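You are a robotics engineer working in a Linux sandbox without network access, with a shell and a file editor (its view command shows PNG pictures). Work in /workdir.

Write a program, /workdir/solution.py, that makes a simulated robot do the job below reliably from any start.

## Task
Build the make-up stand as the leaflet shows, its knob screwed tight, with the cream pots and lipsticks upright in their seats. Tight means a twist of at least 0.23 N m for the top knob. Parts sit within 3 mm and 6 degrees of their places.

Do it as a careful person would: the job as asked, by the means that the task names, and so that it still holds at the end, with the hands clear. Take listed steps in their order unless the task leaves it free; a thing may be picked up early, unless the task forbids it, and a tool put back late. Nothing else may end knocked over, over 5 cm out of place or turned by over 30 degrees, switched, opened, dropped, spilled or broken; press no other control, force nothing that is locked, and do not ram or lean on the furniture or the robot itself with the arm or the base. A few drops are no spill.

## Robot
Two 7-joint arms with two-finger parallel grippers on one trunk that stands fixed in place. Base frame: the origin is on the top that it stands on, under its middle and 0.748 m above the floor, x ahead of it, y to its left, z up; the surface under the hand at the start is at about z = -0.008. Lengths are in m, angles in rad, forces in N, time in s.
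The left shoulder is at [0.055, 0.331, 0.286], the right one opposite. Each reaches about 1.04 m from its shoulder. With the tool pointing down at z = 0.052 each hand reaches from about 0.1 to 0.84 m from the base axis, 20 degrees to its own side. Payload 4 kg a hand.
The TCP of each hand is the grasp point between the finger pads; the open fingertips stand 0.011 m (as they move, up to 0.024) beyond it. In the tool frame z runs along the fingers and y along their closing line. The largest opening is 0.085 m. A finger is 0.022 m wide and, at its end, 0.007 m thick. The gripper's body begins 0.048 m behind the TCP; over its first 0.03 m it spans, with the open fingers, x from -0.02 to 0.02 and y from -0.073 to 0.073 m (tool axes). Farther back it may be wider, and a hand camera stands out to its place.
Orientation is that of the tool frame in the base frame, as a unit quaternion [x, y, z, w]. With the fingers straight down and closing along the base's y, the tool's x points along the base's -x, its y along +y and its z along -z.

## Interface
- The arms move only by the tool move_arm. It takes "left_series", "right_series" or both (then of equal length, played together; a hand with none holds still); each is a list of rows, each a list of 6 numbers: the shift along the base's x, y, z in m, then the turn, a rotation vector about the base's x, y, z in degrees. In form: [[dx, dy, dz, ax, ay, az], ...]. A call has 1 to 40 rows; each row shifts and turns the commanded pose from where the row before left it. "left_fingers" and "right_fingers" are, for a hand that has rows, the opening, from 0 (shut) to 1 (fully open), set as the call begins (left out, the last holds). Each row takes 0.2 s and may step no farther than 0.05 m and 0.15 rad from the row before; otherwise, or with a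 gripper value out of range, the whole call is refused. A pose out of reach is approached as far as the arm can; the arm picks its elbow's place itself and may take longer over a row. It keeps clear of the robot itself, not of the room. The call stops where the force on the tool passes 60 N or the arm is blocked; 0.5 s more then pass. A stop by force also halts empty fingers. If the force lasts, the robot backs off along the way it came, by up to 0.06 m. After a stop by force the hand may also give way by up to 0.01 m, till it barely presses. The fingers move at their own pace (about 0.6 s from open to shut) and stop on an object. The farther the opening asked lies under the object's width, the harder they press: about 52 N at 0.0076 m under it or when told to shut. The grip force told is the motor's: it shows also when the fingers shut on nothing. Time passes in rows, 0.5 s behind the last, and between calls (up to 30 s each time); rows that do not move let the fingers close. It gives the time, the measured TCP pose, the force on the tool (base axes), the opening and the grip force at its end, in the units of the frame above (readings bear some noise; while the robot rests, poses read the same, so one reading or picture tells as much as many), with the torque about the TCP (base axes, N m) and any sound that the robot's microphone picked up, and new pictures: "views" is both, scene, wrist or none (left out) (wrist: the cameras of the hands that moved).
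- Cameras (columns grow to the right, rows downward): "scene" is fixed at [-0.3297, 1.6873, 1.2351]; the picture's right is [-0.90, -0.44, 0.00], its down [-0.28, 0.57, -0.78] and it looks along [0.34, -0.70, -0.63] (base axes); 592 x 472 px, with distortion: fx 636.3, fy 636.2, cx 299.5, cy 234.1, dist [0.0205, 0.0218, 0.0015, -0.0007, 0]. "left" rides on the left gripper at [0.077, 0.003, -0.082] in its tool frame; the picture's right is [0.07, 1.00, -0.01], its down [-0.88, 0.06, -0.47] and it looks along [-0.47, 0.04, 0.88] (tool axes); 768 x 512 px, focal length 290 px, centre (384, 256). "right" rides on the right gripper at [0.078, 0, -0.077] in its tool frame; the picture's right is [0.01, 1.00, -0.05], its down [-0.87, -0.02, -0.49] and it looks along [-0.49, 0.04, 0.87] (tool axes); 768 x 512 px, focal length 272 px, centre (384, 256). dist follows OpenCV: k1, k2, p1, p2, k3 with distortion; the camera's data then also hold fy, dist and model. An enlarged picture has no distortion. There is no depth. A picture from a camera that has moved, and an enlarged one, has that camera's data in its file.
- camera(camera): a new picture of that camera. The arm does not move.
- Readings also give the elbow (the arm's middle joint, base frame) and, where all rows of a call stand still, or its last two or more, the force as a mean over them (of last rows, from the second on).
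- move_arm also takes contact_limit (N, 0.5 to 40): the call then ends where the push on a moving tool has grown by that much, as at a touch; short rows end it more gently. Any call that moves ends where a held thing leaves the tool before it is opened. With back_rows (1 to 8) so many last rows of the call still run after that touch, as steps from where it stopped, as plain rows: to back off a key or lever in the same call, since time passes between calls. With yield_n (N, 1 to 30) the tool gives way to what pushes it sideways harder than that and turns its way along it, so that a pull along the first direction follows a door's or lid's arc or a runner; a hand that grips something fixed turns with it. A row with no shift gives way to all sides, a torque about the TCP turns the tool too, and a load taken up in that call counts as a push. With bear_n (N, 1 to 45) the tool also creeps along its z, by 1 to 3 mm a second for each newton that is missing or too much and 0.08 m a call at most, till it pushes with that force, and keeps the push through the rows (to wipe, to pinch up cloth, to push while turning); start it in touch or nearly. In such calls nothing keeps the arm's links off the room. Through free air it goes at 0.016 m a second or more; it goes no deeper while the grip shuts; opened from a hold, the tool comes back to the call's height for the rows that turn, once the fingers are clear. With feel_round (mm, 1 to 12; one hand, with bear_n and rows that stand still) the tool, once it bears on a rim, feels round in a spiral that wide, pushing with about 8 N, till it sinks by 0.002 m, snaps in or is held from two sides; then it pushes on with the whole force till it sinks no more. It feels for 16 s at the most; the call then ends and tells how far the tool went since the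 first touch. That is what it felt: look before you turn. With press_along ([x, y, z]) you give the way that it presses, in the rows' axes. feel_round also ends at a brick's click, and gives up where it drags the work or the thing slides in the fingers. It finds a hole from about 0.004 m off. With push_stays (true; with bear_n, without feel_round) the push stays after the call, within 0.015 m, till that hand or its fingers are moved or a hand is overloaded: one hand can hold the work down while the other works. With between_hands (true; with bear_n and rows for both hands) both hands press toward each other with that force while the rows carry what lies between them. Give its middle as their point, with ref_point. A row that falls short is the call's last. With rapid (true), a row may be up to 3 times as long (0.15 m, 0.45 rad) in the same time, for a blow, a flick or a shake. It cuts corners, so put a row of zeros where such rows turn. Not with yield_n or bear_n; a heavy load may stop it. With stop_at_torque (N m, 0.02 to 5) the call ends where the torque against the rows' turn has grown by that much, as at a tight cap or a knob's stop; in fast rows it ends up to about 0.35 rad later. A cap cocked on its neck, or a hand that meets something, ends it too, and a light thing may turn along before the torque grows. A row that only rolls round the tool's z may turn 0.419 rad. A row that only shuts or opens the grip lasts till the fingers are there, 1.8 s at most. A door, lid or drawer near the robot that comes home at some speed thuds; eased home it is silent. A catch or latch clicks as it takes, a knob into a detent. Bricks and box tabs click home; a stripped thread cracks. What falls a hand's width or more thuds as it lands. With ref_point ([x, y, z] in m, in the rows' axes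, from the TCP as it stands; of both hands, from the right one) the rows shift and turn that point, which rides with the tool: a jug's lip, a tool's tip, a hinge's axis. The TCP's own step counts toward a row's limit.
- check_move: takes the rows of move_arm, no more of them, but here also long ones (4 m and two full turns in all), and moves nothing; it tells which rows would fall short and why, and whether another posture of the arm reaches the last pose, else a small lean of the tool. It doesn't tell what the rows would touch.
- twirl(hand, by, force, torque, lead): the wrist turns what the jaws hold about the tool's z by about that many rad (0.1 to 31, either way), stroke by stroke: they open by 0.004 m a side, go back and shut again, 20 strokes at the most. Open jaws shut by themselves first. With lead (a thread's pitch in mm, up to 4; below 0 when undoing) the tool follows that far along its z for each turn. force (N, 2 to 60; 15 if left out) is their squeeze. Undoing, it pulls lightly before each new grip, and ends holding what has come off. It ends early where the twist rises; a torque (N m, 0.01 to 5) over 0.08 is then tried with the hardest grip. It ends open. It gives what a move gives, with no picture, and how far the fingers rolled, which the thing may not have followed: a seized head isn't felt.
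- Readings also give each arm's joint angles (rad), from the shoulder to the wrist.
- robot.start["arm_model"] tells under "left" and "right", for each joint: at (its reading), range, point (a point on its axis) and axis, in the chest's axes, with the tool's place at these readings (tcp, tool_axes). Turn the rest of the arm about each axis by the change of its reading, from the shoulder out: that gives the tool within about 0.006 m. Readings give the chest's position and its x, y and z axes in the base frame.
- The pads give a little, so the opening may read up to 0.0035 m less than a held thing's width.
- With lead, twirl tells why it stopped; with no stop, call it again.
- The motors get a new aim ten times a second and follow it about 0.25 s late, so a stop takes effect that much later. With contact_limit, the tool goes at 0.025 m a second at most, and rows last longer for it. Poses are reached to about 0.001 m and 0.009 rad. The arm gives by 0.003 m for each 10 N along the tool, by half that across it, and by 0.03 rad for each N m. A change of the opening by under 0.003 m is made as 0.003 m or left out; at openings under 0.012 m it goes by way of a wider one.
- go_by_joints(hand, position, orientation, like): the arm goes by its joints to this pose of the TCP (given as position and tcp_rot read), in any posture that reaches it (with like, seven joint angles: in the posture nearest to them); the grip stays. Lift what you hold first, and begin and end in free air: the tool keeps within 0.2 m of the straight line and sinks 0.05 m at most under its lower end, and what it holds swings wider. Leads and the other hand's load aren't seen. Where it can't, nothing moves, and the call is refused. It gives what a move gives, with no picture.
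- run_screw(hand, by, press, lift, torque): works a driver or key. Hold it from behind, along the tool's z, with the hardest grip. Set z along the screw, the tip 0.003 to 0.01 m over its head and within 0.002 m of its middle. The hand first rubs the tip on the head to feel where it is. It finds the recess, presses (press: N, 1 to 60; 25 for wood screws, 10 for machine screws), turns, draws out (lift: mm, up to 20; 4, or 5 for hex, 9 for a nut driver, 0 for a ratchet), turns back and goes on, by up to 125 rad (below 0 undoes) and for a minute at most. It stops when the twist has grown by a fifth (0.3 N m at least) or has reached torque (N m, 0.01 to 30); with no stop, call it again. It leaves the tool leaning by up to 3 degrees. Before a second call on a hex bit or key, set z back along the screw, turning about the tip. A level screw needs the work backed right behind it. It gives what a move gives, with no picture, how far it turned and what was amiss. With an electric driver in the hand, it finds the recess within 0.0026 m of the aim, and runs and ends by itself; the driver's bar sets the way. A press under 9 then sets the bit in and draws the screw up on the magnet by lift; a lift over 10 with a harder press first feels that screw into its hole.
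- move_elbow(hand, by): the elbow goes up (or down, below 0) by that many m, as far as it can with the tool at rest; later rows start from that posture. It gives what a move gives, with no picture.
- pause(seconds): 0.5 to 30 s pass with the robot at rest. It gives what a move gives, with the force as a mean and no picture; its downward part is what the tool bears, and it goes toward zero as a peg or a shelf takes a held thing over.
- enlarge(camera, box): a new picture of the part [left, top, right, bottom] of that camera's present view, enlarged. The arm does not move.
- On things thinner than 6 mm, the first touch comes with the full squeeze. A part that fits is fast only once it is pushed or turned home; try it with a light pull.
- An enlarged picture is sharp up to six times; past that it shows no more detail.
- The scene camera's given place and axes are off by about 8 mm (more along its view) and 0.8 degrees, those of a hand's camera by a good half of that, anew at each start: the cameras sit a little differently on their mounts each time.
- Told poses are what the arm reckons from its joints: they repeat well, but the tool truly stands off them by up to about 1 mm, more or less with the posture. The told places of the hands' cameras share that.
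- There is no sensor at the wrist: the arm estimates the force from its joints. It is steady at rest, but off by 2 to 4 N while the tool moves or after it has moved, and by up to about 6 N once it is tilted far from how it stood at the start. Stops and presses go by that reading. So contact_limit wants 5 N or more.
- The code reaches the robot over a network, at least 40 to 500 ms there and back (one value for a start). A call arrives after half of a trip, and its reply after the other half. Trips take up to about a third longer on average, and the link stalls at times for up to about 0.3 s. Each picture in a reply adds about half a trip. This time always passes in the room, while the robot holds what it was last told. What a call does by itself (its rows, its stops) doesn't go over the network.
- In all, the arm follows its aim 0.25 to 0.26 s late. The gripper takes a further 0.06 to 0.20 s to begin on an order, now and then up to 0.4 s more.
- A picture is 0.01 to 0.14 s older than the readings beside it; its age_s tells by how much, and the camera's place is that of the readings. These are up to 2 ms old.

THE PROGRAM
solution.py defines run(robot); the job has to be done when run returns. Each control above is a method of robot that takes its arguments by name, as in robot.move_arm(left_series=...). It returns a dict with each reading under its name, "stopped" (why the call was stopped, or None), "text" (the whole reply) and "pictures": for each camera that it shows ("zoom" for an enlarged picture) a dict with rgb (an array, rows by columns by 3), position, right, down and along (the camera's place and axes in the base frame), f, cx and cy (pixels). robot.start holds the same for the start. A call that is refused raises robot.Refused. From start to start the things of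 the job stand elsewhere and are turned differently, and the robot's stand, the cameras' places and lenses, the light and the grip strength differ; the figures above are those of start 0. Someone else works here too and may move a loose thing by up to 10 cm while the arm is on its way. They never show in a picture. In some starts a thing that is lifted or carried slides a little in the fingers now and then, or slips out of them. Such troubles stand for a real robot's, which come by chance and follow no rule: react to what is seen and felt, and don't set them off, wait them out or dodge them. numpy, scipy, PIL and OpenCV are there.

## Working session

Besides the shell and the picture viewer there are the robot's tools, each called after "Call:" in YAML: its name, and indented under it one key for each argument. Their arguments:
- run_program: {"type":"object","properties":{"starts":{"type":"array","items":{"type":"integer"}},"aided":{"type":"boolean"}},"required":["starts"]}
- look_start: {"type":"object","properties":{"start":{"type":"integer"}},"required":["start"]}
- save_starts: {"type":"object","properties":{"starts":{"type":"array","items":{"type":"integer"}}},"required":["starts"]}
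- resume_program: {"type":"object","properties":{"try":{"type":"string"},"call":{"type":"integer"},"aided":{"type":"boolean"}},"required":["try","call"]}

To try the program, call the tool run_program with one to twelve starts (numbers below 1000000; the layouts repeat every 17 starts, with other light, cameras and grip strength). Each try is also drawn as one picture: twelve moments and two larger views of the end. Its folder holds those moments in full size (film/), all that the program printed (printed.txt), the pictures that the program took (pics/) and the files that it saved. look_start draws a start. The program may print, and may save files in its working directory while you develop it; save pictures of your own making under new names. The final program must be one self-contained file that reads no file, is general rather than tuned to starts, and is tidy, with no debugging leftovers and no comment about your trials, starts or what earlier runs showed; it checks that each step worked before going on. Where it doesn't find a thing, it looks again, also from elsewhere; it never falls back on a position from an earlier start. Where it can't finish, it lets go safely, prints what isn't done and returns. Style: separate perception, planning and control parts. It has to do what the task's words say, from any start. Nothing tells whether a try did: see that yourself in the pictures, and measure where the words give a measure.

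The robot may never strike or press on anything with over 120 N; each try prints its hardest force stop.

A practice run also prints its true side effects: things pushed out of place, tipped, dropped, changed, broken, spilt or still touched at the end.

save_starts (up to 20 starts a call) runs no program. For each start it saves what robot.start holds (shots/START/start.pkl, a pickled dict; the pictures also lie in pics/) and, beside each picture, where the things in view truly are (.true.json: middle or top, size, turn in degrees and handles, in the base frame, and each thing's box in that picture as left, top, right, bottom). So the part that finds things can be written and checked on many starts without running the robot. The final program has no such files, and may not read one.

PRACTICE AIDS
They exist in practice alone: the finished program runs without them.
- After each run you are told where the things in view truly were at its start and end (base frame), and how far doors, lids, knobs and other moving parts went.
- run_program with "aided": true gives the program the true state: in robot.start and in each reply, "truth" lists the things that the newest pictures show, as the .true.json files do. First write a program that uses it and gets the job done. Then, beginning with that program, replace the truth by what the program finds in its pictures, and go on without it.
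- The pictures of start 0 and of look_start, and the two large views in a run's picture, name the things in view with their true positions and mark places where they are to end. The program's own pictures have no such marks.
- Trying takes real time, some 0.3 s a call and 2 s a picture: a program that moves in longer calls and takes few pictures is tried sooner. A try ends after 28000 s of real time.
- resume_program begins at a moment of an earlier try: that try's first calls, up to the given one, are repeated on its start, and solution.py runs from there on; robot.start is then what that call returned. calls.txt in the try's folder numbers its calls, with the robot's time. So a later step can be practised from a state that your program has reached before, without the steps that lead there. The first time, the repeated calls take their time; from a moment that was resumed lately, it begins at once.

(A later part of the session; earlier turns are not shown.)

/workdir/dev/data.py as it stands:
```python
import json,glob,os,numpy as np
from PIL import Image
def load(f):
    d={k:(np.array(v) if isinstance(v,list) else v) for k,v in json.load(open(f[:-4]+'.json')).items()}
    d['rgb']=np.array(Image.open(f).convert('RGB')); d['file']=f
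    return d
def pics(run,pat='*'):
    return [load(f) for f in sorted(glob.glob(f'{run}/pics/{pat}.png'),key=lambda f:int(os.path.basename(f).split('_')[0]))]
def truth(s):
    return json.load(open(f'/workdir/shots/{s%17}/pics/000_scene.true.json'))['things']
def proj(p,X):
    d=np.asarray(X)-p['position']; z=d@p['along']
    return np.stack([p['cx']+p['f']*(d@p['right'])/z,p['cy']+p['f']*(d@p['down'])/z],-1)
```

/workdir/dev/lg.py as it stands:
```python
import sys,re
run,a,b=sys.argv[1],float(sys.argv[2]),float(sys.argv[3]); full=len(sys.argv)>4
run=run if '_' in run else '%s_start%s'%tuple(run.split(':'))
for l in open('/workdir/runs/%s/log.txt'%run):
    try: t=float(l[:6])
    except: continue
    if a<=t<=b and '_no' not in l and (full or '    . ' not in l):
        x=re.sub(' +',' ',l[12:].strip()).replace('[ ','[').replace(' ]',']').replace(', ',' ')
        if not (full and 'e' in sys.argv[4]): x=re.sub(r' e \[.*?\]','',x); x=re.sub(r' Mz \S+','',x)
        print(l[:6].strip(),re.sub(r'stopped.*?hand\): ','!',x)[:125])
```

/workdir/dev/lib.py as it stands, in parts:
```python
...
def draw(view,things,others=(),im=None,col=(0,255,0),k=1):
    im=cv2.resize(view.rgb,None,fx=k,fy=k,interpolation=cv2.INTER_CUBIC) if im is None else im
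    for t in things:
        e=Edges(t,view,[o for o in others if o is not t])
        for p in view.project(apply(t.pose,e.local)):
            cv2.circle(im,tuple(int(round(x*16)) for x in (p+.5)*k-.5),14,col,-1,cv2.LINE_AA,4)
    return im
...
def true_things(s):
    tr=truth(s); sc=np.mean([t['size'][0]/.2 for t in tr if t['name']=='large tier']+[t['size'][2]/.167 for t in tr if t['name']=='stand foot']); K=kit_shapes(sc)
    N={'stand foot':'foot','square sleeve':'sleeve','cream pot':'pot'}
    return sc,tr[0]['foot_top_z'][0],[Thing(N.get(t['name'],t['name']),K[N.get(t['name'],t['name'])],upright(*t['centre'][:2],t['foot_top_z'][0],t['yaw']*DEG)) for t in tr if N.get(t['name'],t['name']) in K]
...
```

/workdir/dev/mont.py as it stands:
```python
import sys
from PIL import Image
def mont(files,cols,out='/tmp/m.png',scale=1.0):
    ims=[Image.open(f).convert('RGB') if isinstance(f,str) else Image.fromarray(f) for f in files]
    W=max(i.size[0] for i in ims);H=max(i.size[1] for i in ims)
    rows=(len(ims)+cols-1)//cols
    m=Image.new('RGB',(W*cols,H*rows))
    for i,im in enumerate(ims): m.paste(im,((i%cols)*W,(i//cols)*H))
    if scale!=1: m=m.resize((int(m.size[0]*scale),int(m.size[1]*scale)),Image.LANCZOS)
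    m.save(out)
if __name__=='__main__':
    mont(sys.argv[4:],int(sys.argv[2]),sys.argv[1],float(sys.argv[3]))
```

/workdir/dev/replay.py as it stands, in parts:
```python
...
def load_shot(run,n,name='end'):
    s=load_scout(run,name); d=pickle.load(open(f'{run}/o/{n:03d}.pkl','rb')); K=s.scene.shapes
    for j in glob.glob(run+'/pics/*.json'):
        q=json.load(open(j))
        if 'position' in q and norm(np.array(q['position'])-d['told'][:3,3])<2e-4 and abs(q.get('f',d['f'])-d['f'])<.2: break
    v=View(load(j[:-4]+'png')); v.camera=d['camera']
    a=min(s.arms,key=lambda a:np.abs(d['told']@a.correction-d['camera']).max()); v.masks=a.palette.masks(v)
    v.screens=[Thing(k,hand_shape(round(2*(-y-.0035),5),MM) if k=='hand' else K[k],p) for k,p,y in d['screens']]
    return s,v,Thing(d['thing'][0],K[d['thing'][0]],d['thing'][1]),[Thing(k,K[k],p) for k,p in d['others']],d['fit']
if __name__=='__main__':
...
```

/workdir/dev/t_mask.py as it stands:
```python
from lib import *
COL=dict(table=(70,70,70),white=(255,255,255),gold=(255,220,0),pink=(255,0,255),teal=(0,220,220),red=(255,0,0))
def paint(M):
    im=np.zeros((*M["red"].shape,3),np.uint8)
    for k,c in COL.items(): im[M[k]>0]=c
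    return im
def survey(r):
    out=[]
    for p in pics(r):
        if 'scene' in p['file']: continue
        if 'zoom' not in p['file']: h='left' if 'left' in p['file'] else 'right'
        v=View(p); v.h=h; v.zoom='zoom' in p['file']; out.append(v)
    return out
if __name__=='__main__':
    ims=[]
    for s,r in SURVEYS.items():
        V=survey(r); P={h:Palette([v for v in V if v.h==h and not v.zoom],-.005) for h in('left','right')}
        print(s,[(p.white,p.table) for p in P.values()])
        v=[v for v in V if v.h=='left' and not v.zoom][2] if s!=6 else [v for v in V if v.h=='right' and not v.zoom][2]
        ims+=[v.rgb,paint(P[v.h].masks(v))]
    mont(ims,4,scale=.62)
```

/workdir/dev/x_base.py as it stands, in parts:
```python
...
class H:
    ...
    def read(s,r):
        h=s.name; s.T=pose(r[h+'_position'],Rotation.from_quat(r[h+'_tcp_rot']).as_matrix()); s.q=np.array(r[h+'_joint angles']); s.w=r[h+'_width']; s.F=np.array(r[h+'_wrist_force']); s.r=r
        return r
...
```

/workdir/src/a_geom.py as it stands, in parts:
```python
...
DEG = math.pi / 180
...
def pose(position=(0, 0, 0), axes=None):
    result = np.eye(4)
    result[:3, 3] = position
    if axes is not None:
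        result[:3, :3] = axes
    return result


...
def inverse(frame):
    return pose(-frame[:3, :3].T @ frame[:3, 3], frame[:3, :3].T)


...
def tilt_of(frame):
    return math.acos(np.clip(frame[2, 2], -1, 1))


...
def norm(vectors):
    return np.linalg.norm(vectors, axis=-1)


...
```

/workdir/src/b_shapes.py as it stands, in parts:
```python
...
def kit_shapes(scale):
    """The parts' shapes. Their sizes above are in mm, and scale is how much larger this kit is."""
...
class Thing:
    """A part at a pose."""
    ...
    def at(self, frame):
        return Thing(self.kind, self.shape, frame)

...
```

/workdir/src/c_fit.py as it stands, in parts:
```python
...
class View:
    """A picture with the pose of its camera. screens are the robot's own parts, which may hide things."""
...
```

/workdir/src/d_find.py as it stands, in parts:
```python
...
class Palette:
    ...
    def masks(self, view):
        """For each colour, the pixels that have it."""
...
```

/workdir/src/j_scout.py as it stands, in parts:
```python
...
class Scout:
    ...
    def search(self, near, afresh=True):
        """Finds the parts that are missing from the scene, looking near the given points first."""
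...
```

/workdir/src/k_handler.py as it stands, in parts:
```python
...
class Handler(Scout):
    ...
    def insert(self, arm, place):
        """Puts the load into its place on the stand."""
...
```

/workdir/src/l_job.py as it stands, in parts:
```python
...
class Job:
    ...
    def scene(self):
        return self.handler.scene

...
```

View /tmp/m.png

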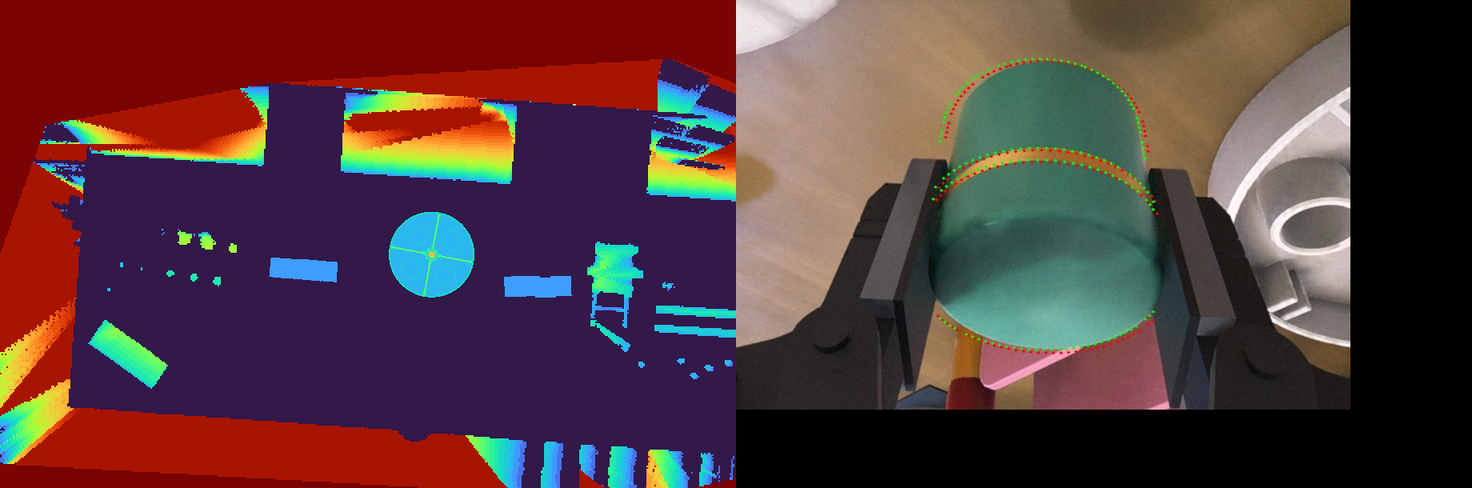

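```bash
cd /workdir && cat > /tmp/p.py <<'E'
import sys; sys.path.insert(0,'/workdir/dev')
from lib import *
np.set_printoptions(precision=1)
rows=[]
for L in range(17):
    ns=[n for n in range(100,200) if n%17==L]; d={}
    for n in ns:
        for t in truth(n): d.setdefault(t['name'],[]).append(t['size'])
    sc=np.mean([true_things(n)[0] for n in ns])
    rows.append((sc,L,[(k[:8],(np.mean(d[k],0)*1e3/sc)[[0,2]] if 'div' not in k else np.mean(d[k],0)*1e3/sc) for k in ('cream pot','lipstick','square sleeve','long divider') if k in d],np.mean(d['cream pot'],0)[0]*1e3))
for r in sorted(rows): print('%.3f'%r[0],r[1],*[x[1] for x in r[2]],'%.1f'%r[3])
E
python /tmp/p.py; python dev/mont.py /tmp/m.png 1 1 runs/024_start205/film/10_1946s.png
```

```text
0.924 14 [42.2 37.9] [19.5 72.5] [21.7 74.7] [83.4  4.3 42.2] 39.0
0.940 9 [42.6 38.3] [20.2 72.3] [22.3 74.5] [83.   4.3 41.5] 40.0
0.946 15 [42.3 38.1] [20.1 71.9] [22.2 75.1] [82.5  4.2 42.3] 40.0
0.948 8 [42.2 38. ] [20.  71.7] [22.2 74.9] [83.3  4.2 42.2] 40.0
0.965 10 [42.5 38.4] [19.7 72.6] [21.8 74.6] [82.9  4.1 42.5] 41.0
0.967 11 [42.4 38.3] [19.6 72.4] [21.7 75.5] [82.7  4.1 42.4] 41.0
0.978 16 [41.9 37.8] [20.4 71.6] [22.5 74.6] [82.8  4.1 41.9] 41.0
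0.989 4 [42.5 38.4] [20.2 71.8] [22.2 74.8] [82.9  4.  42.5] 42.0
0.995 6 [42.2 38.2] [20.1 72.4] [22.1 75.4] [82.5  4.  42.2] 42.0
1.002 0 [42.9 37.9] [20.  71.8] [21.9 74.8] [82.8  4.  41.9] 43.0
1.005 5 [42.8 37.8] [19.9 71.6] [21.9 74.6] [82.5  4.  41.8] 43.0
1.008 7 [42.7 37.7] [19.8 72.4] [21.8 75.4] [83.3  4.  41.7] 43.0
1.038 2 [42.4 37.6] [20.2 72.3] [22.2 75.1] [82.9  3.9 42.4] 44.0
1.049 12 [41.9 38.1] [20.  71.5] [21.9 75.3] [82.9  3.8 41.9] 44.0
1.068 1 [42.1 38.4] [19.7 72.1] [22.5 74.9] [83.3  3.7 42.1] 45.0
1.073 3 [42.9 38.2] [20.5 71.7] [22.4 75.5] [82.9  3.7 41.9] 46.0
1.073 13 [42.9 38.2] [20.5 71.7] [22.4 75.5] [82.9  3.7 41.9] 46.0
```

View /tmp/m.png

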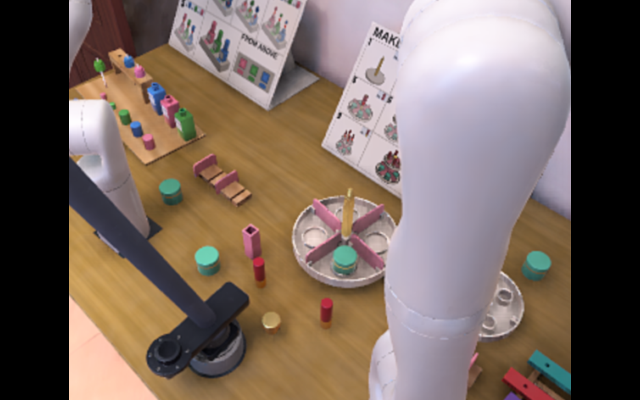

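```bash
cd /workdir && grep -h calibrated runs/024_start205/log.txt | cut -c1-220; grep -h "FIT.* pot " runs/024_start205/log.txt | grep -v _no| cut -c1-110;  python dev/lg.py 024:205 872 906 f | grep -v FIT | cut -c1-90 | awk '{print $(NF-2), $NF}' | tr '\n' ';'; for s in 202 203 206 207 208 211; do echo; echo -n $s; grep -B1 "FIT.* held pot" runs/024_start$s/log.txt | grep ' \. ' | sed 's/.* w / /; s/Mz.*//' | awk 'NR%3==1' | tr '\n' ';'; grep "FIT.* find pot" runs/024_start$s/log.txt | awk '{printf " %s", $8}'; done; cd runs/024_start205/o; python /workdir/dev/mont.py /tmp/m.png 2 0.8 020_find.jpg 021_find.jpg
```

```text
  62.8  12.2 calibrated left 7 {'left': np.float64(0.49371512704534015)} 1.0688492180384015 -0.0006379991212444398 [ 3.071  0.36  17.438  5.741  0.8    3.763]
 117.3  23.6 calibrated right 7 {'left': np.float64(0.49371512704534015), 'right': np.float64(0.462986109479521)} 1.07027074576544 -0.0008479141144850288 [ 1.219 -0.748  6.353 -0.763  0.213  3.955]
 299.2  72.7 FIT 020 find pot q 0.97 w 0.92 n 374 [ 0.8 -0.1  0.6 -0.2  0.   1.7]
 302.8  72.8 FIT 021 find pot q 0.99 w 0.97 n 373 [-0.2 -0.2 -0.1 -0.   0.1  0.5]
 327.6  73.0 FIT 022 held pot q 0.62 w 0.32 n 267 [-0.4  0.7 -0.4  1.   0.6  0. ]
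 336.9  73.5 FIT 024 held pot q 0.70 w 0.37 n 262 [-0.1 -0.8  0.  -0.1  0.2  0. ]
 878.7 121.2 FIT 074 find pot q 1.00 w 0.99 n 364 [-0.3  0.   0.9  0.1 -0.1  0.6]
 882.3 121.3 FIT 075 find pot q 0.99 w 0.97 n 368 [ 0.1  0.4 -0.   0.  -0.   0.2]
 902.4 121.4 FIT 076 held pot q 0.89 w 0.47 n 280 [-0.2  0.7 -0.9 -0.2 -0.4 -0. ]
 902.4 121.7 FIT 077 slid pot q 0.94 w 0.62 n 281 [-0.   1.  -1.2  0.  -0.5  0. ]
 911.6 122.3 FIT 079 held pot q 1.00 w 1.00 n 278 [ 0.1  0.3  0.3 -0.   0.   0. ]
16.8 0.0;16.8 0.1;16.8 0.0;58.5 0.0;58.5 0.1;58.5 0.1;58.5 0.0;44.7 0.8;49.5 0.1;44.7 0.8;49.5 0.1;44.0 0.7;50.0 0.1;44.0 0.6;49.3 0.1;43.5 2.2;43.5 2.0;left 6;43.5 1.1;
202 39.6 g 1.3 ; 39.2 g 2.8 ; 39.2 g 3.2 ; 38.8 g 2.8 ; 1.00 0.99 0.99 0.16 0.99 0.99 0.98 1.00 0.99 0.98 1.00 0.99
203 40.8 g 5.3 ; 41.3 g 2.6 ; 40.8 g 4.3 ; 1.00 0.98 0.98 0.97 0.99 0.97 0.98 0.98
206 43.2 g 1.0 ; 42.9 g 2.9 ; 43.2 g 2.5 ; 0.98 0.99 1.00 0.96 0.99 0.99 0.97 0.92
207 44.9 g 2.6 ; 45.3 g 2.0 ; 0.98 0.99 0.98 0.99 0.99 0.99
208 41.1 g 2.1 ; 41.1 g 4.1 ; 41.1 g 3.6 ; 0.99 0.99 0.98 0.98 0.97 0.98 0.99 0.99
211 41.3 g 3.0 ; 41.5 g 2.3 ; 41.3 g 2.4 ; 1.00 1.00 0.99 0.98 1.00 1.00 1.00 0.96
```

View /tmp/m.png

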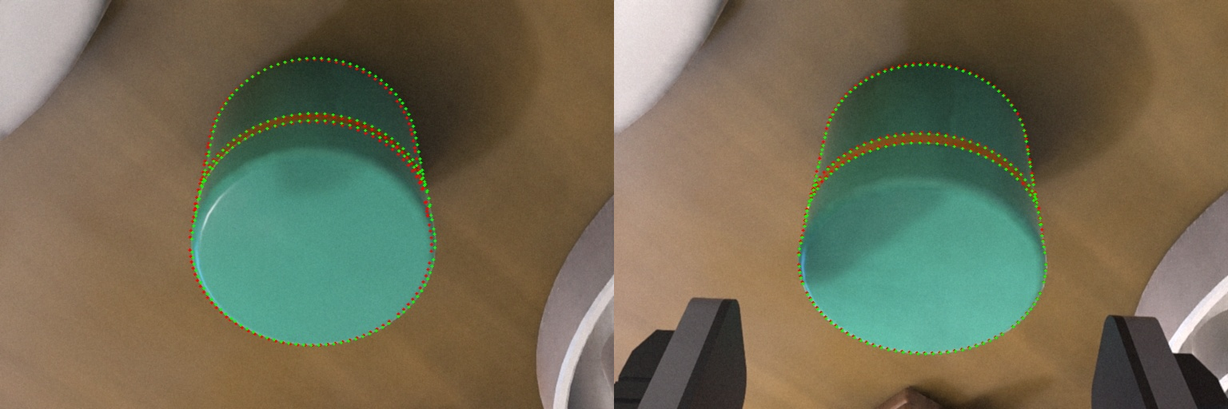

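```bash
cd /workdir && cat runs/024_start210/printed.txt | tail -5 | cut -c1-300; tail -4 runs/024_start210/log.txt | cut -c1-150; grep -c "site" runs/024_start210/log.txt; echo; T=$(grep -m1 "INSERT" runs/024_start209/log.txt | awk '{print $1}'); python dev/lg.py 024:209 $(echo "$T-25" | bc) $(echo "$T+32" | bc) f | tail -32 | cut -c1-100; python dev/lg.py 024:209 $T $(echo "$T+100" | bc) | grep DOWN | cut -c1-80
```

```text
 201.8  53.0 search 38 {'long divider': 1} 0 7
 205.7  53.6    . r [ 261.3 -264.6  406.4] e [-0.5  0.7  0.1] F [0.7, 2.4, -0.4] w 14.4 g 0.1 Mz 0.05 
 208.6  53.7    . r [ 298.1 -181.7  456. ] e [ 0.4 -0.   0.1] F [0.2, -0.3, -0.8] w 14.4 g 0.1 Mz 0.08 
 211.0  53.7    . r [ 172.1 -133.3  406.1] e [ 0.1  0.1 -0.3] F [0.5, 0.2, -0.1] w 14.4 g 0.1 Mz 0.10 
0
bash: bc: command not found
bash: bc: command not found
Traceback (most recent call last):
  File "/workdir/dev/lg.py", line 2, in <module>
    run,a,b=sys.argv[1],float(sys.argv[2]),float(sys.argv[3]); full=len(sys.argv)>4
                        ~~~~~^^^^^^^^^^^^^
ValueError: could not convert string to float: 'f'
bash: bc: command not found
Traceback (most recent call last):
  File "/workdir/dev/lg.py", line 2, in <module>
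    run,a,b=sys.argv[1],float(sys.argv[2]),float(sys.argv[3]); full=len(sys.argv)>4
                                                 ~~~~~~~~^^^
IndexError: list index out of range
```

```bash
cd /workdir && dmesg 2>/dev/null | grep -i "killed process" | tail -2 | cut -c1-200; grep -n -E "INSERT|PICK|TROUBLE" runs/024_start209/log.txt | head -8 | cut -c1-100;  T=$(grep -m1 "INSERT" runs/024_start209/log.txt | awk '{print int($1)}'); python dev/lg.py 024:209 $((T-8)) $((T+32)) f | cut -c1-100; python dev/lg.py 024:209 $((T+32)) $((T+100)) | grep DOWN | cut -c1-80
```

```text
90: 206.1  66.4 PICK left pot [0.373 0.281 0.01 ] cost 0.7 lean 10
95: 248.1  66.7 TROUBLE a pot is no longer where it was
107: 271.8  68.8 PICK left large tier [0.478 0.443 0.006] cost 1.9 lean 10
119: 296.2  70.6 INSERT left large tier 1
225: 431.8  93.4 TROUBLE the large tier does not go into its place
237: 455.3  94.6 PICK left large tier [0.46  0.419 0.006] cost 1.9 lean 10
250: 472.9  96.4 INSERT left large tier 1
335: 579.2 105.2 TROUBLE the large tier does not go into its place
288.4 . l [559.2 498.5 47.7] F [-3.7 -0.1 0.5] w 13.9 g 0.0
288.4 FIT 019 find large tier q 0.90 w 0.81 n 1285 [0. -0. 0.1 -0. 0. 0.]
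291.0 . l [560.1 498.4 41.4] F [-4.0 -0.3 1.4] w 13.9 g 0.1
292.8 . l [559.2 499.1 23.3] F [-2.8 -0.6 0.9] w 13.9 g 0.1
294.5 . l [559.4 499.1 23.8] F [-2.9 -0.2 0.8] w 1.9 g 61.5
296.2 . l [560.3 499.3 64.1] F [-0.8 -0.2 -1.9] w 1.9 g 61.7
296.2 FIT 020 held large tier q 0.88 w 0.75 n 1026 [-0.8 0.5 -1.1 0.1 -0. -0.1]
296.2 INSERT left large tier 1
302.7 . l [559.5 499. 382.4] F [-0.8 0.3 -2.3] w 1.9 g 62.5
305.9 . l [473. 161.9 340.4] F [-0.2 0.7 -2.3] w 1.9 g 61.6
308.0 . l [472.2 162.1 221.5] F [-0.9 0.5 -2.3] w 1.9 g 62.2
310.6 . l [372. 162.3 221.2] F [2.3 -0.5 -1.7] w 1.9 g 61.7
310.6 FIT 022 stand foot q 0.83 w 0.73 n 382 [0.3 0.1 0.6 0. 0.1 -4.]
314.7 . l [473.1 162.7 220.9] F [-1.7 -2.1 0.1] w 1.9 g 62.0
314.7 FIT 023 held large tier q 0.63 w 0.45 n 1042 [-0.9 -0.4 -1.9 -0.4 -0.4 -0.1]
314.7 FIT 024 slid large tier q 0.88 w 0.73 n 1049 [-0.2 -0.4 -2.2 0. -0.3 0.1]
318.6 . l [473.5 155.3 206.] F [-0.3 -0.6 0.6] w 1.9 g 62.2
319.9 . l [473.9 155. 196.2] F [-0.7 0.2 2.2] w 1.9 g 61.9
322.9 . l [473.7 156. 169.6] F [0.1 1.2 3.7] w 2.4 g 61.8 !the force on the tool changed by as much 
322.9 FIT 025 held large tier q 0.23 w 0.20 n 1049 [0.1 0.9 0. 0.6 -0.4 -0.2]
322.9 FIT 026 slid large tier q 0.87 w 0.75 n 1008 [0.4 -0.1 4. 0. 2.4 0.1]
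322.9 DOWN large tier 0 0 off [-0.8 0.8 133. 0.1 3.3 -0.1]
326.1 . l [473.7 155.7 176.4] F [0.8 -1.3 -0.6] w 1.9 g 61.5
326.1 FIT 027 held large tier q 0.27 w 0.22 n 1012 [-0.3 -0.3 0.2 0.5 -0. -0.1]
326.1 FIT 028 slid large tier q 0.90 w 0.79 n 1036 [-0.2 0.1 -3.1 0.1 -1.7 -0.1]
331.5 DOWN large tier 0 0 off [-0.8 0.8 133.2 0. 1.8 -0.3]
341.5 DOWN large tier 1 0 off [-1. 1. 132.8 -0. 2. -0.1]
350.8 DOWN large tier -1 0 off [0.3 -0.9 134.1 0. 1.1 0.2]
361.3 DOWN large tier 0 0.8 off [-1.1 -0.8 134.1 -0.4 1.4 0.2]
372.6 DOWN large tier 0 -0.8 off [-0.2 -0.1 133.7 -0.1 1.5 -0.]
383.1 DOWN large tier 2 0 off [-1.4 1.1 132.9 0. 1.2 0.]
392.0 DOWN large tier -2 0 off [0.7 -1.5 134. 0. 1.2 -0.1]
```

```bash
cd /workdir && grep -h SITE runs/024_start209/log.txt runs/024_start202/log.txt; python dev/lg.py 024:202 0 520 | grep -E "stand foot|DOWN large|find foot|held foot" | cut -c1-90 | sed -n '1,9p;17,22p'; F=$(grep -m1 "stand foot" runs/024_start202/log.txt | awk '{print $4}'); python dev/mont.py /tmp/m.png 2 1 runs/024_start209/o/022_stand.jpg runs/024_start202/o/${F}_stand.jpg
```

```text
 206.1  65.1 SITE [ 0.372  0.158 -0.01 ] 1.8452953089550794
 184.4  65.1 SITE [ 0.305 -0.057 -0.008] 2.964983701320855
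241.7 FIT 020 stand foot q 0.91 w 0.85 n 355 [-0.5 0.9 0.7 -0.4 -0.3 -32.5]
268.4 FIT 025 stand foot q 0.80 w 0.70 n 410 [0.3 0.3 0.1 0. 0.1 11.7]
277.8 DOWN large tier 0 0 off [-1.8 -0.6 123.8 2.1 1.7 0.4]
285.0 DOWN large tier 0 0 off [-0.5 -0.7 124.3 1.3 1.3 0.8]
293.2 DOWN large tier 1 0 off [-0.8 -0.6 124.3 1.8 1.9 0.2]
300.9 DOWN large tier -1 0 off [1.8 1.1 125.7 0.7 0.6 -0.4]
308.7 DOWN large tier 0 0.8 off [-1. -0.5 124.3 0.3 0.6 0.4]
319.5 DOWN large tier 0 -0.8 off [-0.8 0.2 125. 0.6 0.9 0.1]
327.3 DOWN large tier 2 0 off [-0.9 -0.3 124.3 0.9 1.1 -0.2]
433.2 DOWN large tier 0 0 off [0.1 -0.2 111.6 -0.6 0.2 0.6]
445.0 DOWN large tier 1 0 off [-0.3 -1.1 1.1 -0.4 0.1 -0.3]
```

View /tmp/m.png

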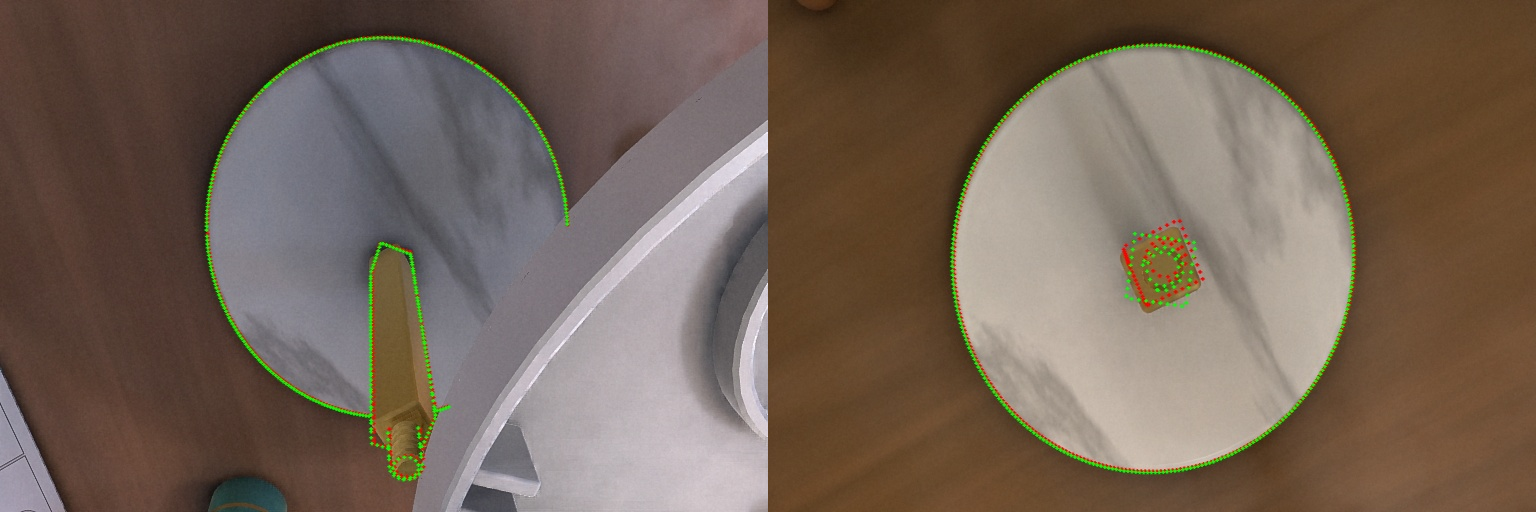

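```bash
cd /workdir && T=$(grep -m1 "not sit well" runs/024_start202/log.txt | awk '{print int($1)}'); python dev/lg.py 024:202 $((T-40)) $((T+1)) | cut -c1-100 | tail -12; echo;  python dev/lg.py 024:203 1010 1223 | grep -v -E "found|search" | cut -c1-100 | sed -n '1,22p'; python dev/lg.py 024:203 1010 1223 | grep -E "DOWN|found short|SET|TROU" | cut -c1-100 | tail -18
```

```text
599.2 DOWN long divider -1.2 -0.8 off [-0.1 1.5 6. 0.2 -0.1 -0.1]
600.7 FIT 139 held long divider q 0.98 w 0.98 n 120 [0.1 -0.2 0. 0. 0.2 0.2]
603.7 FIT 140 held long divider q 0.94 w 0.92 n 101 [0. 0.1 0. -0. 0. -0.1]
603.7 DOWN long divider 1.2 -0.8 off [-0.9 1. 6.2 0. -0.3 0.2]
605.3 FIT 141 held long divider q 0.93 w 0.17 n 123 [-0.1 -0.1 0. -0.1 0.1 0.]
605.3 FIT 142 slid long divider q 0.97 w 0.97 n 118 [-1. -3.6 -2.6 2.1 -0.3 -0.1]
608.9 FIT 143 held long divider q 0.94 w 0.94 n 99 [0.1 0.1 -0. -0.2 0.1 0.2]
608.9 DOWN long divider -1.2 0.8 off [1.6 0.6 1. -0.6 0.1 -0.1]
615.0 FIT 144 left long divider q 0.93 w 0.71 n 588 [0.9 3.1 0.5 0. 0.1 -2.4]
615.0 LEFT long divider off [0.8 3.1 0.5 0. 0.1 -2.4]
615.0 TROUBLE the long divider does not sit well
615.0 PICK right long divider [0.319 -0.003 0.034] cost 1.9 lean 10

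1045.1 PICK left short divider [0.3 0.275 0.022] cost 1.6 lean 20
1065.1 FIT 137 find short divider q 0.56 w 0.10 n 425 [5.1 -0.7 1.4 -2.1 -1.3 0.5]
1067.2 FIT 138 find short divider q 0.72 w 0.55 n 187 [-2.7 0.8 -0. -0. 0. -0.4]
1073.9 FIT 139 held short divider q 0.71 w 0.31 n 121 [-0.1 0.2 -0. -0.9 0.3 0.4]
1073.9 FIT 140 slid short divider q 0.94 w 0.92 n 99 [-3.8 0.3 -5.3 -0.1 6.3 -0.1]
1073.9 INSERT left short divider 12
1081.5 FIT 141 stand small tier q 0.90 w 0.82 n 829 [-0.1 0.1 -0. 0. 0.1 -0.]
1081.5 FIT 142 held short divider q 0.92 w 0.90 n 102 [1.2 0.2 -0.1 0.5 0.1 -0.2]
1087.8 FIT 143 held short divider q 0.86 w 0.82 n 120 [-0.5 0.2 0. -0.2 -0.1 -0.1]
1087.8 DOWN short divider 0 0 off [1. 0. 15.9 -0.3 -0.6 -0.1]
1089.7 FIT 144 held short divider q 0.91 w 0.89 n 101 [0.6 -0.1 -0. 0.1 0. 0.3]
1093.3 FIT 145 held short divider q 0.76 w 0.71 n 142 [-0.1 0.3 -0. -0.1 -0.1 -0.2]
1093.3 FIT 146 slid short divider q 0.95 w 0.94 n 100 [-1.3 0. -1.9 0.3 -0.8 -0.1]
1093.3 DOWN short divider 0 0 off [0.6 0.4 15.6 0.3 -1. 0.1]
1095.5 FIT 147 held short divider q 0.90 w 0.88 n 104 [0.5 -0.2 -0. -0.1 -0. -0.]
1099.6 FIT 148 held short divider q 0.94 w 0.93 n 102 [-0.3 0.2 0. 0. -0.1 0.1]
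1099.6 DOWN short divider 1 0 off [0.1 0. 16.6 -0. -0.4 0.]
1101.8 FIT 149 held short divider q 0.92 w 0.90 n 103 [0.2 -0.1 -0. -0. 0. -0.]
1105.4 FIT 150 held short divider q 0.97 w 0.95 n 99 [-0.9 0.1 0.1 0.2 -0.2 -0.1]
1105.4 DOWN short divider -1 0 off [-0. -0.2 14.5 -0. -0.2 -0.3]
1107.2 FIT 151 held short divider q 0.91 w 0.89 n 102 [0.8 -0.2 -0.1 -0.1 0.1 0.1]
1111.3 FIT 152 held short divider q 0.94 w 0.92 n 104 [0.2 0.2 -0. 0.1 -0. 0.1]
1045.1 found short divider [0.492 0.259 -0.004] yaw 164 tilt 88.0 [np.float64(0.88)]
1087.8 DOWN short divider 0 0 off [1. 0. 15.9 -0.3 -0.6 -0.1]
1093.3 DOWN short divider 0 0 off [0.6 0.4 15.6 0.3 -1. 0.1]
1099.6 DOWN short divider 1 0 off [0.1 0. 16.6 -0. -0.4 0.]
1105.4 DOWN short divider -1 0 off [-0. -0.2 14.5 -0. -0.2 -0.3]
1111.3 DOWN short divider 0 0.8 off [1.5 -0.2 14.8 0.3 -0.1 0.4]
1116.8 DOWN short divider 0 -0.8 off [0.5 0.7 8.5 -0.3 -0. 0.]
1122.6 DOWN short divider 2 0 off [0.2 -0. 10.9 0.1 -0.6 -0.4]
1128.7 DOWN short divider -2 0 off [1.3 -0.1 4.3 -0. 0. -0.2]
1134.6 DOWN short divider 1.2 0.8 off [1. -0.5 4.2 0.2 -0.3 -0.4]
1140.2 DOWN short divider -1.2 -0.8 off [1.3 1.1 3.8 -0.1 -0.2 0.1]
1145.6 DOWN short divider 1.2 -0.8 off [1. 1. 3.7 -0. -0.1 0.2]
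1151.0 DOWN short divider -1.2 0.8 off [1.5 -0.9 3.4 -0.2 0. -0.3]
1152.9 TROUBLE the short divider does not go into its place
1152.9 SET DOWN left short divider [0.49 0.57 -0.007]
1203.3 DOWN short divider 0 0 off [0.4 0.1 -0.3 -0.2 0.3 -0.2]
1210.7 TROUBLE no hand has room to move the short divider
1210.7 TROUBLE no hand has room to move the short divider
```

```bash
cd /workdir && cat > dev/slides.py <<'E'
import sys,re,glob
for run in sorted(glob.glob('/workdir/runs/%s_*'%sys.argv[1])):
    try: L=open(run+'/log.txt').read().split('\n')
    except: continue
    k=9; out=[]; tries={}
    for l in L:
        x=re.sub(' +',' ',l[12:].strip())
        if x.startswith('PICK'): k=0; n=0
        if x.startswith('FIT') and ' held ' in x: k+=1; st=x
        if x.startswith('FIT') and ' slid ' in x and k<=2:
            v=[float(a) for a in re.search(r'\[(.*?)\]',x).group(1).split()]
            if max(map(abs,v[:3]))>1.6 or max(map(abs,v[3:]))>2.5: out.append('   %s %d %s | was %s'%(l[:6],k,x[4:],re.search(r'q \S+ w \S+',st).group(0)))
        if x.startswith('DOWN'): n+=1
        if x.startswith('LEFT') or 'does not go' in x: kd=x.split(' off')[0][5:] if x[0]=='L' else 'X'; tries.setdefault(''.join(w[:2] for w in kd.split()),[]).append(n)
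    print(run[-3:],' '.join('%s:%s'%(k,','.join(map(str,v))) for k,v in tries.items())); print(*out,sep='\n',end='\n' if out else '')
E
python dev/slides.py 024; python dev/lg.py 024:202 500 570 | grep -v "held.*q 0.9. w 0.9" | cut -c1-100 | tail -14
```

```text
200 lati:1 lodi:1
201 
202 X:12 lati:3 lodi:1,1,12,1,7 po:1,1,1,1 sl:4 smti:1 shdi:1,6,1,1 kn:1 li:1,1,1,1
    552.3 2 116 slid long divider q 0.98 w 0.98 n 122 [ 1. 4.3 5.3 3.2 -0.9 0.4] | was q 0.90 w 0.77
    677.0 1 156 slid long divider q 0.96 w 0.94 n 126 [-3.6 0.9 -0.2 -0.8 -5.2 0.2] | was q 0.79 w 0.34
203 lati:1 lodi:1,1,1,1 po:1,1,1,1 sl:1 smti:1 shdi:1,1,1 X:12
   1073.9 1 140 slid short divider q 0.94 w 0.92 n 99 [-3.8 0.3 -5.3 -0.1 6.3 -0.1] | was q 0.71 w 0.31
204 lati:1 lodi:1,1,2
    347.6 1 030 slid large tier q 0.84 w 0.79 n 1398 [-0.1 0.3 -2.3 -0.2 -0.3 -0.2] | was q 0.76 w 0.58
205 lati:1 lodi:1,1,1,1
    692.1 1 045 slid long divider q 0.97 w 0.97 n 189 [ 0. 0.3 -1.8 0.1 0.6 -0.2] | was q 0.95 w 0.66
    701.3 2 048 slid long divider q 0.92 w 0.92 n 190 [-0.2 -0.2 1.9 1. -0.4 -0. ] | was q 0.87 w 0.66
206 lati:1 lodi:1,1,1,1 po:1,1,1,1 sl:2 smti:1 shdi:1,1,1
    535.4 1 024 slid large tier q 0.84 w 0.76 n 1193 [ 0.3 -0.4 -2.3 0.3 -0.8 0. ] | was q 0.64 w 0.58
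    594.6 1 034 slid long divider q 0.96 w 0.95 n 148 [ 4.6 -0.6 5.9 -0.1 0.5 -0. ] | was q 0.88 w 0.70
207 lati:1 lodi:1,1,1,2 po:1,1
208 lati:1 lodi:1,1,1,1 po:1,1,1,1 sl:1 smti:1 shdi:1,1,1,2 kn:1 li:1,1,1,1
209 X:12,12,12,12,12
    314.7 2 024 slid large tier q 0.88 w 0.73 n 1049 [-0.2 -0.4 -2.2 0. -0.3 0.1] | was q 0.63 w 0.45
    626.7 2 118 slid large tier q 0.87 w 0.80 n 1042 [-0.3 -0.3 -3.7 0.4 0.3 0.1] | was q 0.24 w 0.17
210 
211 lati:1 lodi:1,1,1,1 po:1,1,1
539.1 FIT 111 find long divider q 0.90 w 0.57 n 253 [-3.8 -1.1 0.1 0.1 0. -0.]
544.9 FIT 112 held long divider q 0.89 w 0.77 n 134 [-0.7 -1. 0.1 0.6 -0.9 -0.9]
544.9 INSERT right long divider 5
552.3 FIT 114 stand large tier q 0.87 w 0.77 n 999 [0.9 0.1 0.2 -0. 0.1 0.1]
552.3 FIT 115 held long divider q 0.90 w 0.77 n 129 [-0. -1.3 0.1 1. -0.2 0.1]
552.3 FIT 116 slid long divider q 0.98 w 0.98 n 122 [1. 4.3 5.3 3.2 -0.9 0.4]
558.0 FIT 117 held long divider q 0.92 w 0.87 n 87 [-0.1 0.4 -0.1 -0.8 -0.2 -0.1]
558.0 DOWN long divider 0 0 off [-0.3 -0.3 3.6 -0.9 -0. -0.3]
559.4 FIT 118 held long divider q 0.87 w 0.87 n 114 [-0.4 0.3 -0. -0.1 0.1 0.1]
563.1 FIT 119 held long divider q 0.93 w 0.88 n 89 [0.4 0.1 -0. -0.2 0.2 -0.1]
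563.1 DOWN long divider 0 0 off [-0. 0.3 4.2 -0.4 0.3 0.1]
564.6 FIT 120 held long divider q 0.89 w 0.89 n 116 [-0.2 0. -0. -0.1 0.1 0.2]
567.7 DOWN long divider 1 0 off [0. -0.3 4.2 -0.3 -0.1 0.]
569.4 FIT 122 held long divider q 0.87 w 0.83 n 122 [0.1 0.1 -0. -0.2 -0.1 -0.]
```

Call:
save_starts:
  starts: [200,202,203,204,205,206,207,208,209,210,211]

```text
shots/200: start.pkl, pics/000_scene.true.json, pics/000_right.true.json, pics/000_left.true.json
shots/202: start.pkl, pics/000_scene.true.json, pics/000_right.true.json, pics/000_left.true.json
shots/203: start.pkl, pics/000_scene.true.json, pics/000_right.true.json, pics/000_left.true.json
shots/204: start.pkl, pics/000_scene.true.json, pics/000_right.true.json, pics/000_left.true.json
shots/205: start.pkl, pics/000_scene.true.json, pics/000_right.true.json, pics/000_left.true.json
shots/206: start.pkl, pics/000_scene.true.json, pics/000_right.true.json, pics/000_left.true.json
shots/207: start.pkl, pics/000_scene.true.json, pics/000_right.true.json, pics/000_left.true.json
shots/208: start.pkl, pics/000_scene.true.json, pics/000_right.true.json, pics/000_left.true.json
shots/209: start.pkl, pics/000_scene.true.json, pics/000_right.true.json, pics/000_left.true.json
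shots/210: start.pkl, pics/000_scene.true.json, pics/000_right.true.json, pics/000_left.true.json
shots/211: start.pkl, pics/000_scene.true.json, pics/000_right.true.json, pics/000_left.true.json
```

```bash
cd /workdir && cat > dev/t_div.py <<'E'
from replay import *
import re
np.set_printoptions(precision=1)
def picks(run,pat='divider'):
    out=[]
    for l in open(run+'/log.txt'):
        if 'PICK' in l: out.append([])
        m=re.search(r'FIT (\d+) (\w+) (.*?) q',l)
        if m and out and pat in m.group(3): out[-1].append((int(m.group(1)),m.group(2)))
    return [o for o in out if len(o)>2]
if __name__=='__main__':
  for n in (200,202,203,204,205,206,207,208,211):
    run='/workdir/runs/024_start%d'%n; tr=[t for t in truth(n) if 'divider' in t['name']]; K=kit_shapes(pickle.load(open(run+'/scene.pkl','rb'))['scale'])
    for o in picks(run):
        r=[]
        for k,_ in o[:2]:
            d=pickle.load(open(f'{run}/o/{k:03d}.pkl','rb')); t=Thing(d['thing'][0],K[d['thing'][0]],d['fit'])
            b=min(tr,key=lambda x:norm(np.array(x['centre'])-t.middle)); r.append((t.middle-b['centre'])@t.pose[:3,:3]*1e3)
        if norm(r[0])<9: print(n,o[0][0],t.kind[0],*r,'%.1f'%(tilt_of(t.pose)/DEG))
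E
cd dev; python t_div.py
```

```text
200 24 l [ 0.3 -0.2  0.4] [ 0.6 -0.3  0.4] 0.4
200 31 l [-0.3  0.2  0.4] [0.  0.2 0.5] 0.2
202 103 l [-0.9  1.9  1. ] [-0.4  2.   1. ] 5.4
202 110 l [ 1.   4.5 -2.5] [ 5.   4.6 -2.9] 6.8
202 153 l [ 0.6  0.7 -6.1] [ 2.   0.6 -6.2] 1.4
202 234 s [ 1.2  0.7 -0.4] [ 1.   1.1 -0.4] 0.2
202 258 s [-0.3  4.2 -0.7] [-0.2  4.2 -0.7] 4.4
202 265 s [ 1.6  4.2 -0.5] [ 1.8  4.3 -0.6] 0.3
203 36 l [0.2 0.4 0.1] [0.2 0.5 0.1] 0.3
203 44 l [ 0.4  0.3 -0.6] [ 0.7  0.4 -0.6] 0.1
203 51 l [-0.8  0.1 -0.9] [-0.9 -0.2 -0.9] 0.2
203 60 l [-0.6 -0.7 -0.5] [-0.7 -0.7 -0.5] 4.8
203 116 s [-1.  -1.2  0.1] [-1.3 -1.   0.1] 0.4
203 123 s [-0.5 -0.7  0.2] [-1.1 -0.6  0.2] 0.3
203 133 s [ 0.6 -0.6 -0.2] [ 1.3 -0.5 -0.1] 0.1
204 37 l [-0.8 -0.1 -0.1] [-0.9  0.  -0. ] 0.2
204 45 l [ 0.  -0.3 -0.3] [ 0.1 -0.3 -0.2] 0.3
204 52 l [ 0.2 -0.2 -0.8] [ 0.3  0.1 -0.7] 0.3
204 56 l [ 1.2 -0.2 -1.1] [ 0.9  0.  -1. ] 0.2
205 42 l [0.9 0.6 0.1] [1.  0.8 0.1] 0.2
205 51 l [0.6 0.3 0.6] [0.6 0.3 0.6] 0.2
205 58 l [ 0.7  0.2 -0.2] [ 0.9  0.2 -0.1] 0.3
205 65 l [0.5 0.5 0.8] [0.4 0.3 0.8] 0.2
206 31 l [ 0.1  0.  -6.7] [ 6.3  0.3 -6.8] 1.2
206 39 l [ 0.2 -0.4 -0.4] [ 0.9 -0.3 -0.6] 0.2
206 48 l [-0.1 -0.4 -0.1] [ 0.3 -0.5 -0.2] 0.3
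206 57 l [ 0.4 -0.1 -0.8] [ 0.4  0.2 -0.8] 0.3
206 111 s [ 0.3 -0.3 -1.1] [ 0.4 -0.  -1.1] 0.4
206 120 s [-0.2 -0.5 -0.5] [-0.1 -0.7 -0.5] 0.3
206 128 s [ 0.2 -0.5 -1.1] [ 0.5 -0.6 -1. ] 0.4
207 31 l [ 0.  -0.8  0.9] [ 0.4 -0.7  0.9] 0.4
207 38 l [ 0.1 -0.1  1.3] [ 0.2 -0.1  1.2] 0.4
207 45 l [-0.8 -0.8  0.5] [-0.8 -0.9  0.7] 0.3
207 52 l [-0.4 -0.1 -0.1] [-0.1 -0.1  0. ] 0.4
208 26 l [-0.1 -0.2  0. ] [ 0.3 -0.3  0.2] 0.1
208 33 l [ 0.3 -0.2  0.4] [ 0.6 -0.4  0.4] 0.2
208 40 l [0.4 0.1 0.2] [ 0.6 -0.2  0.3] 0.0
208 47 l [-0.1  0.8 -0.3] [-0.6  0.8 -0.2] 0.3
208 100 s [0.6 1.3 0.1] [0.6 1.7 0.2] 0.5
208 108 s [ 0.2  0.5 -0.8] [ 0.6  0.  -0.8] 0.3
208 115 s [-1.7  0.5 -0.4] [ 0.8 -0.  -0.3] 2.6
208 122 s [ 1.8 -3.7 -2.1] [ 3.  -3.6 -2.1] 1.2
211 50 l [ 0.7  0.2 -0.7] [ 1.2  0.4 -0.6] 0.2
211 57 l [-0.6 -0.3  0.7] [ 0.  -0.3  0.7] 0.7
211 85 l [0.5 0.4 0.2] [0.9 0.2 0.2] 0.3
211 93 l [ 0.3 -1.6  0.1] [ 0.4 -1.7  0.2] 0.1
```

```bash
cd /workdir && python - <<'E'
s=open('/workdir/dev/replay.py').read()
s=s.replace("    return s,v,Thing(","""    F=sorted(glob.glob(run+'/pics/*.png'),key=lambda f:int(os.path.basename(f).split('_')[0])); w=v.before=View(load(F[F.index(j[:-4]+'png')-1]),a.correction)
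    w.masks=a.palette.masks(w); w.screens=[t.at(w.told@inverse(v.told)@t.pose) for t in v.screens]
    return s,v,Thing(""")
open('/workdir/dev/replay.py','w').write(s)
E
cat > /tmp/p.py <<'E'
import sys; sys.path.insert(0,'/workdir/dev')
from replay import *
ims=[]
for n,k in ((206,31),(202,110),(208,122)):
    s,v,t,o,f=load_shot('/workdir/runs/024_start%d'%n,k); ims+=[draw(x,[t.at(f)],o) for x in (v.before,v)]
mont(ims[::2]+ims[1::2],3,scale=.66)
E
python /tmp/p.py
```

```text
(no output)
```

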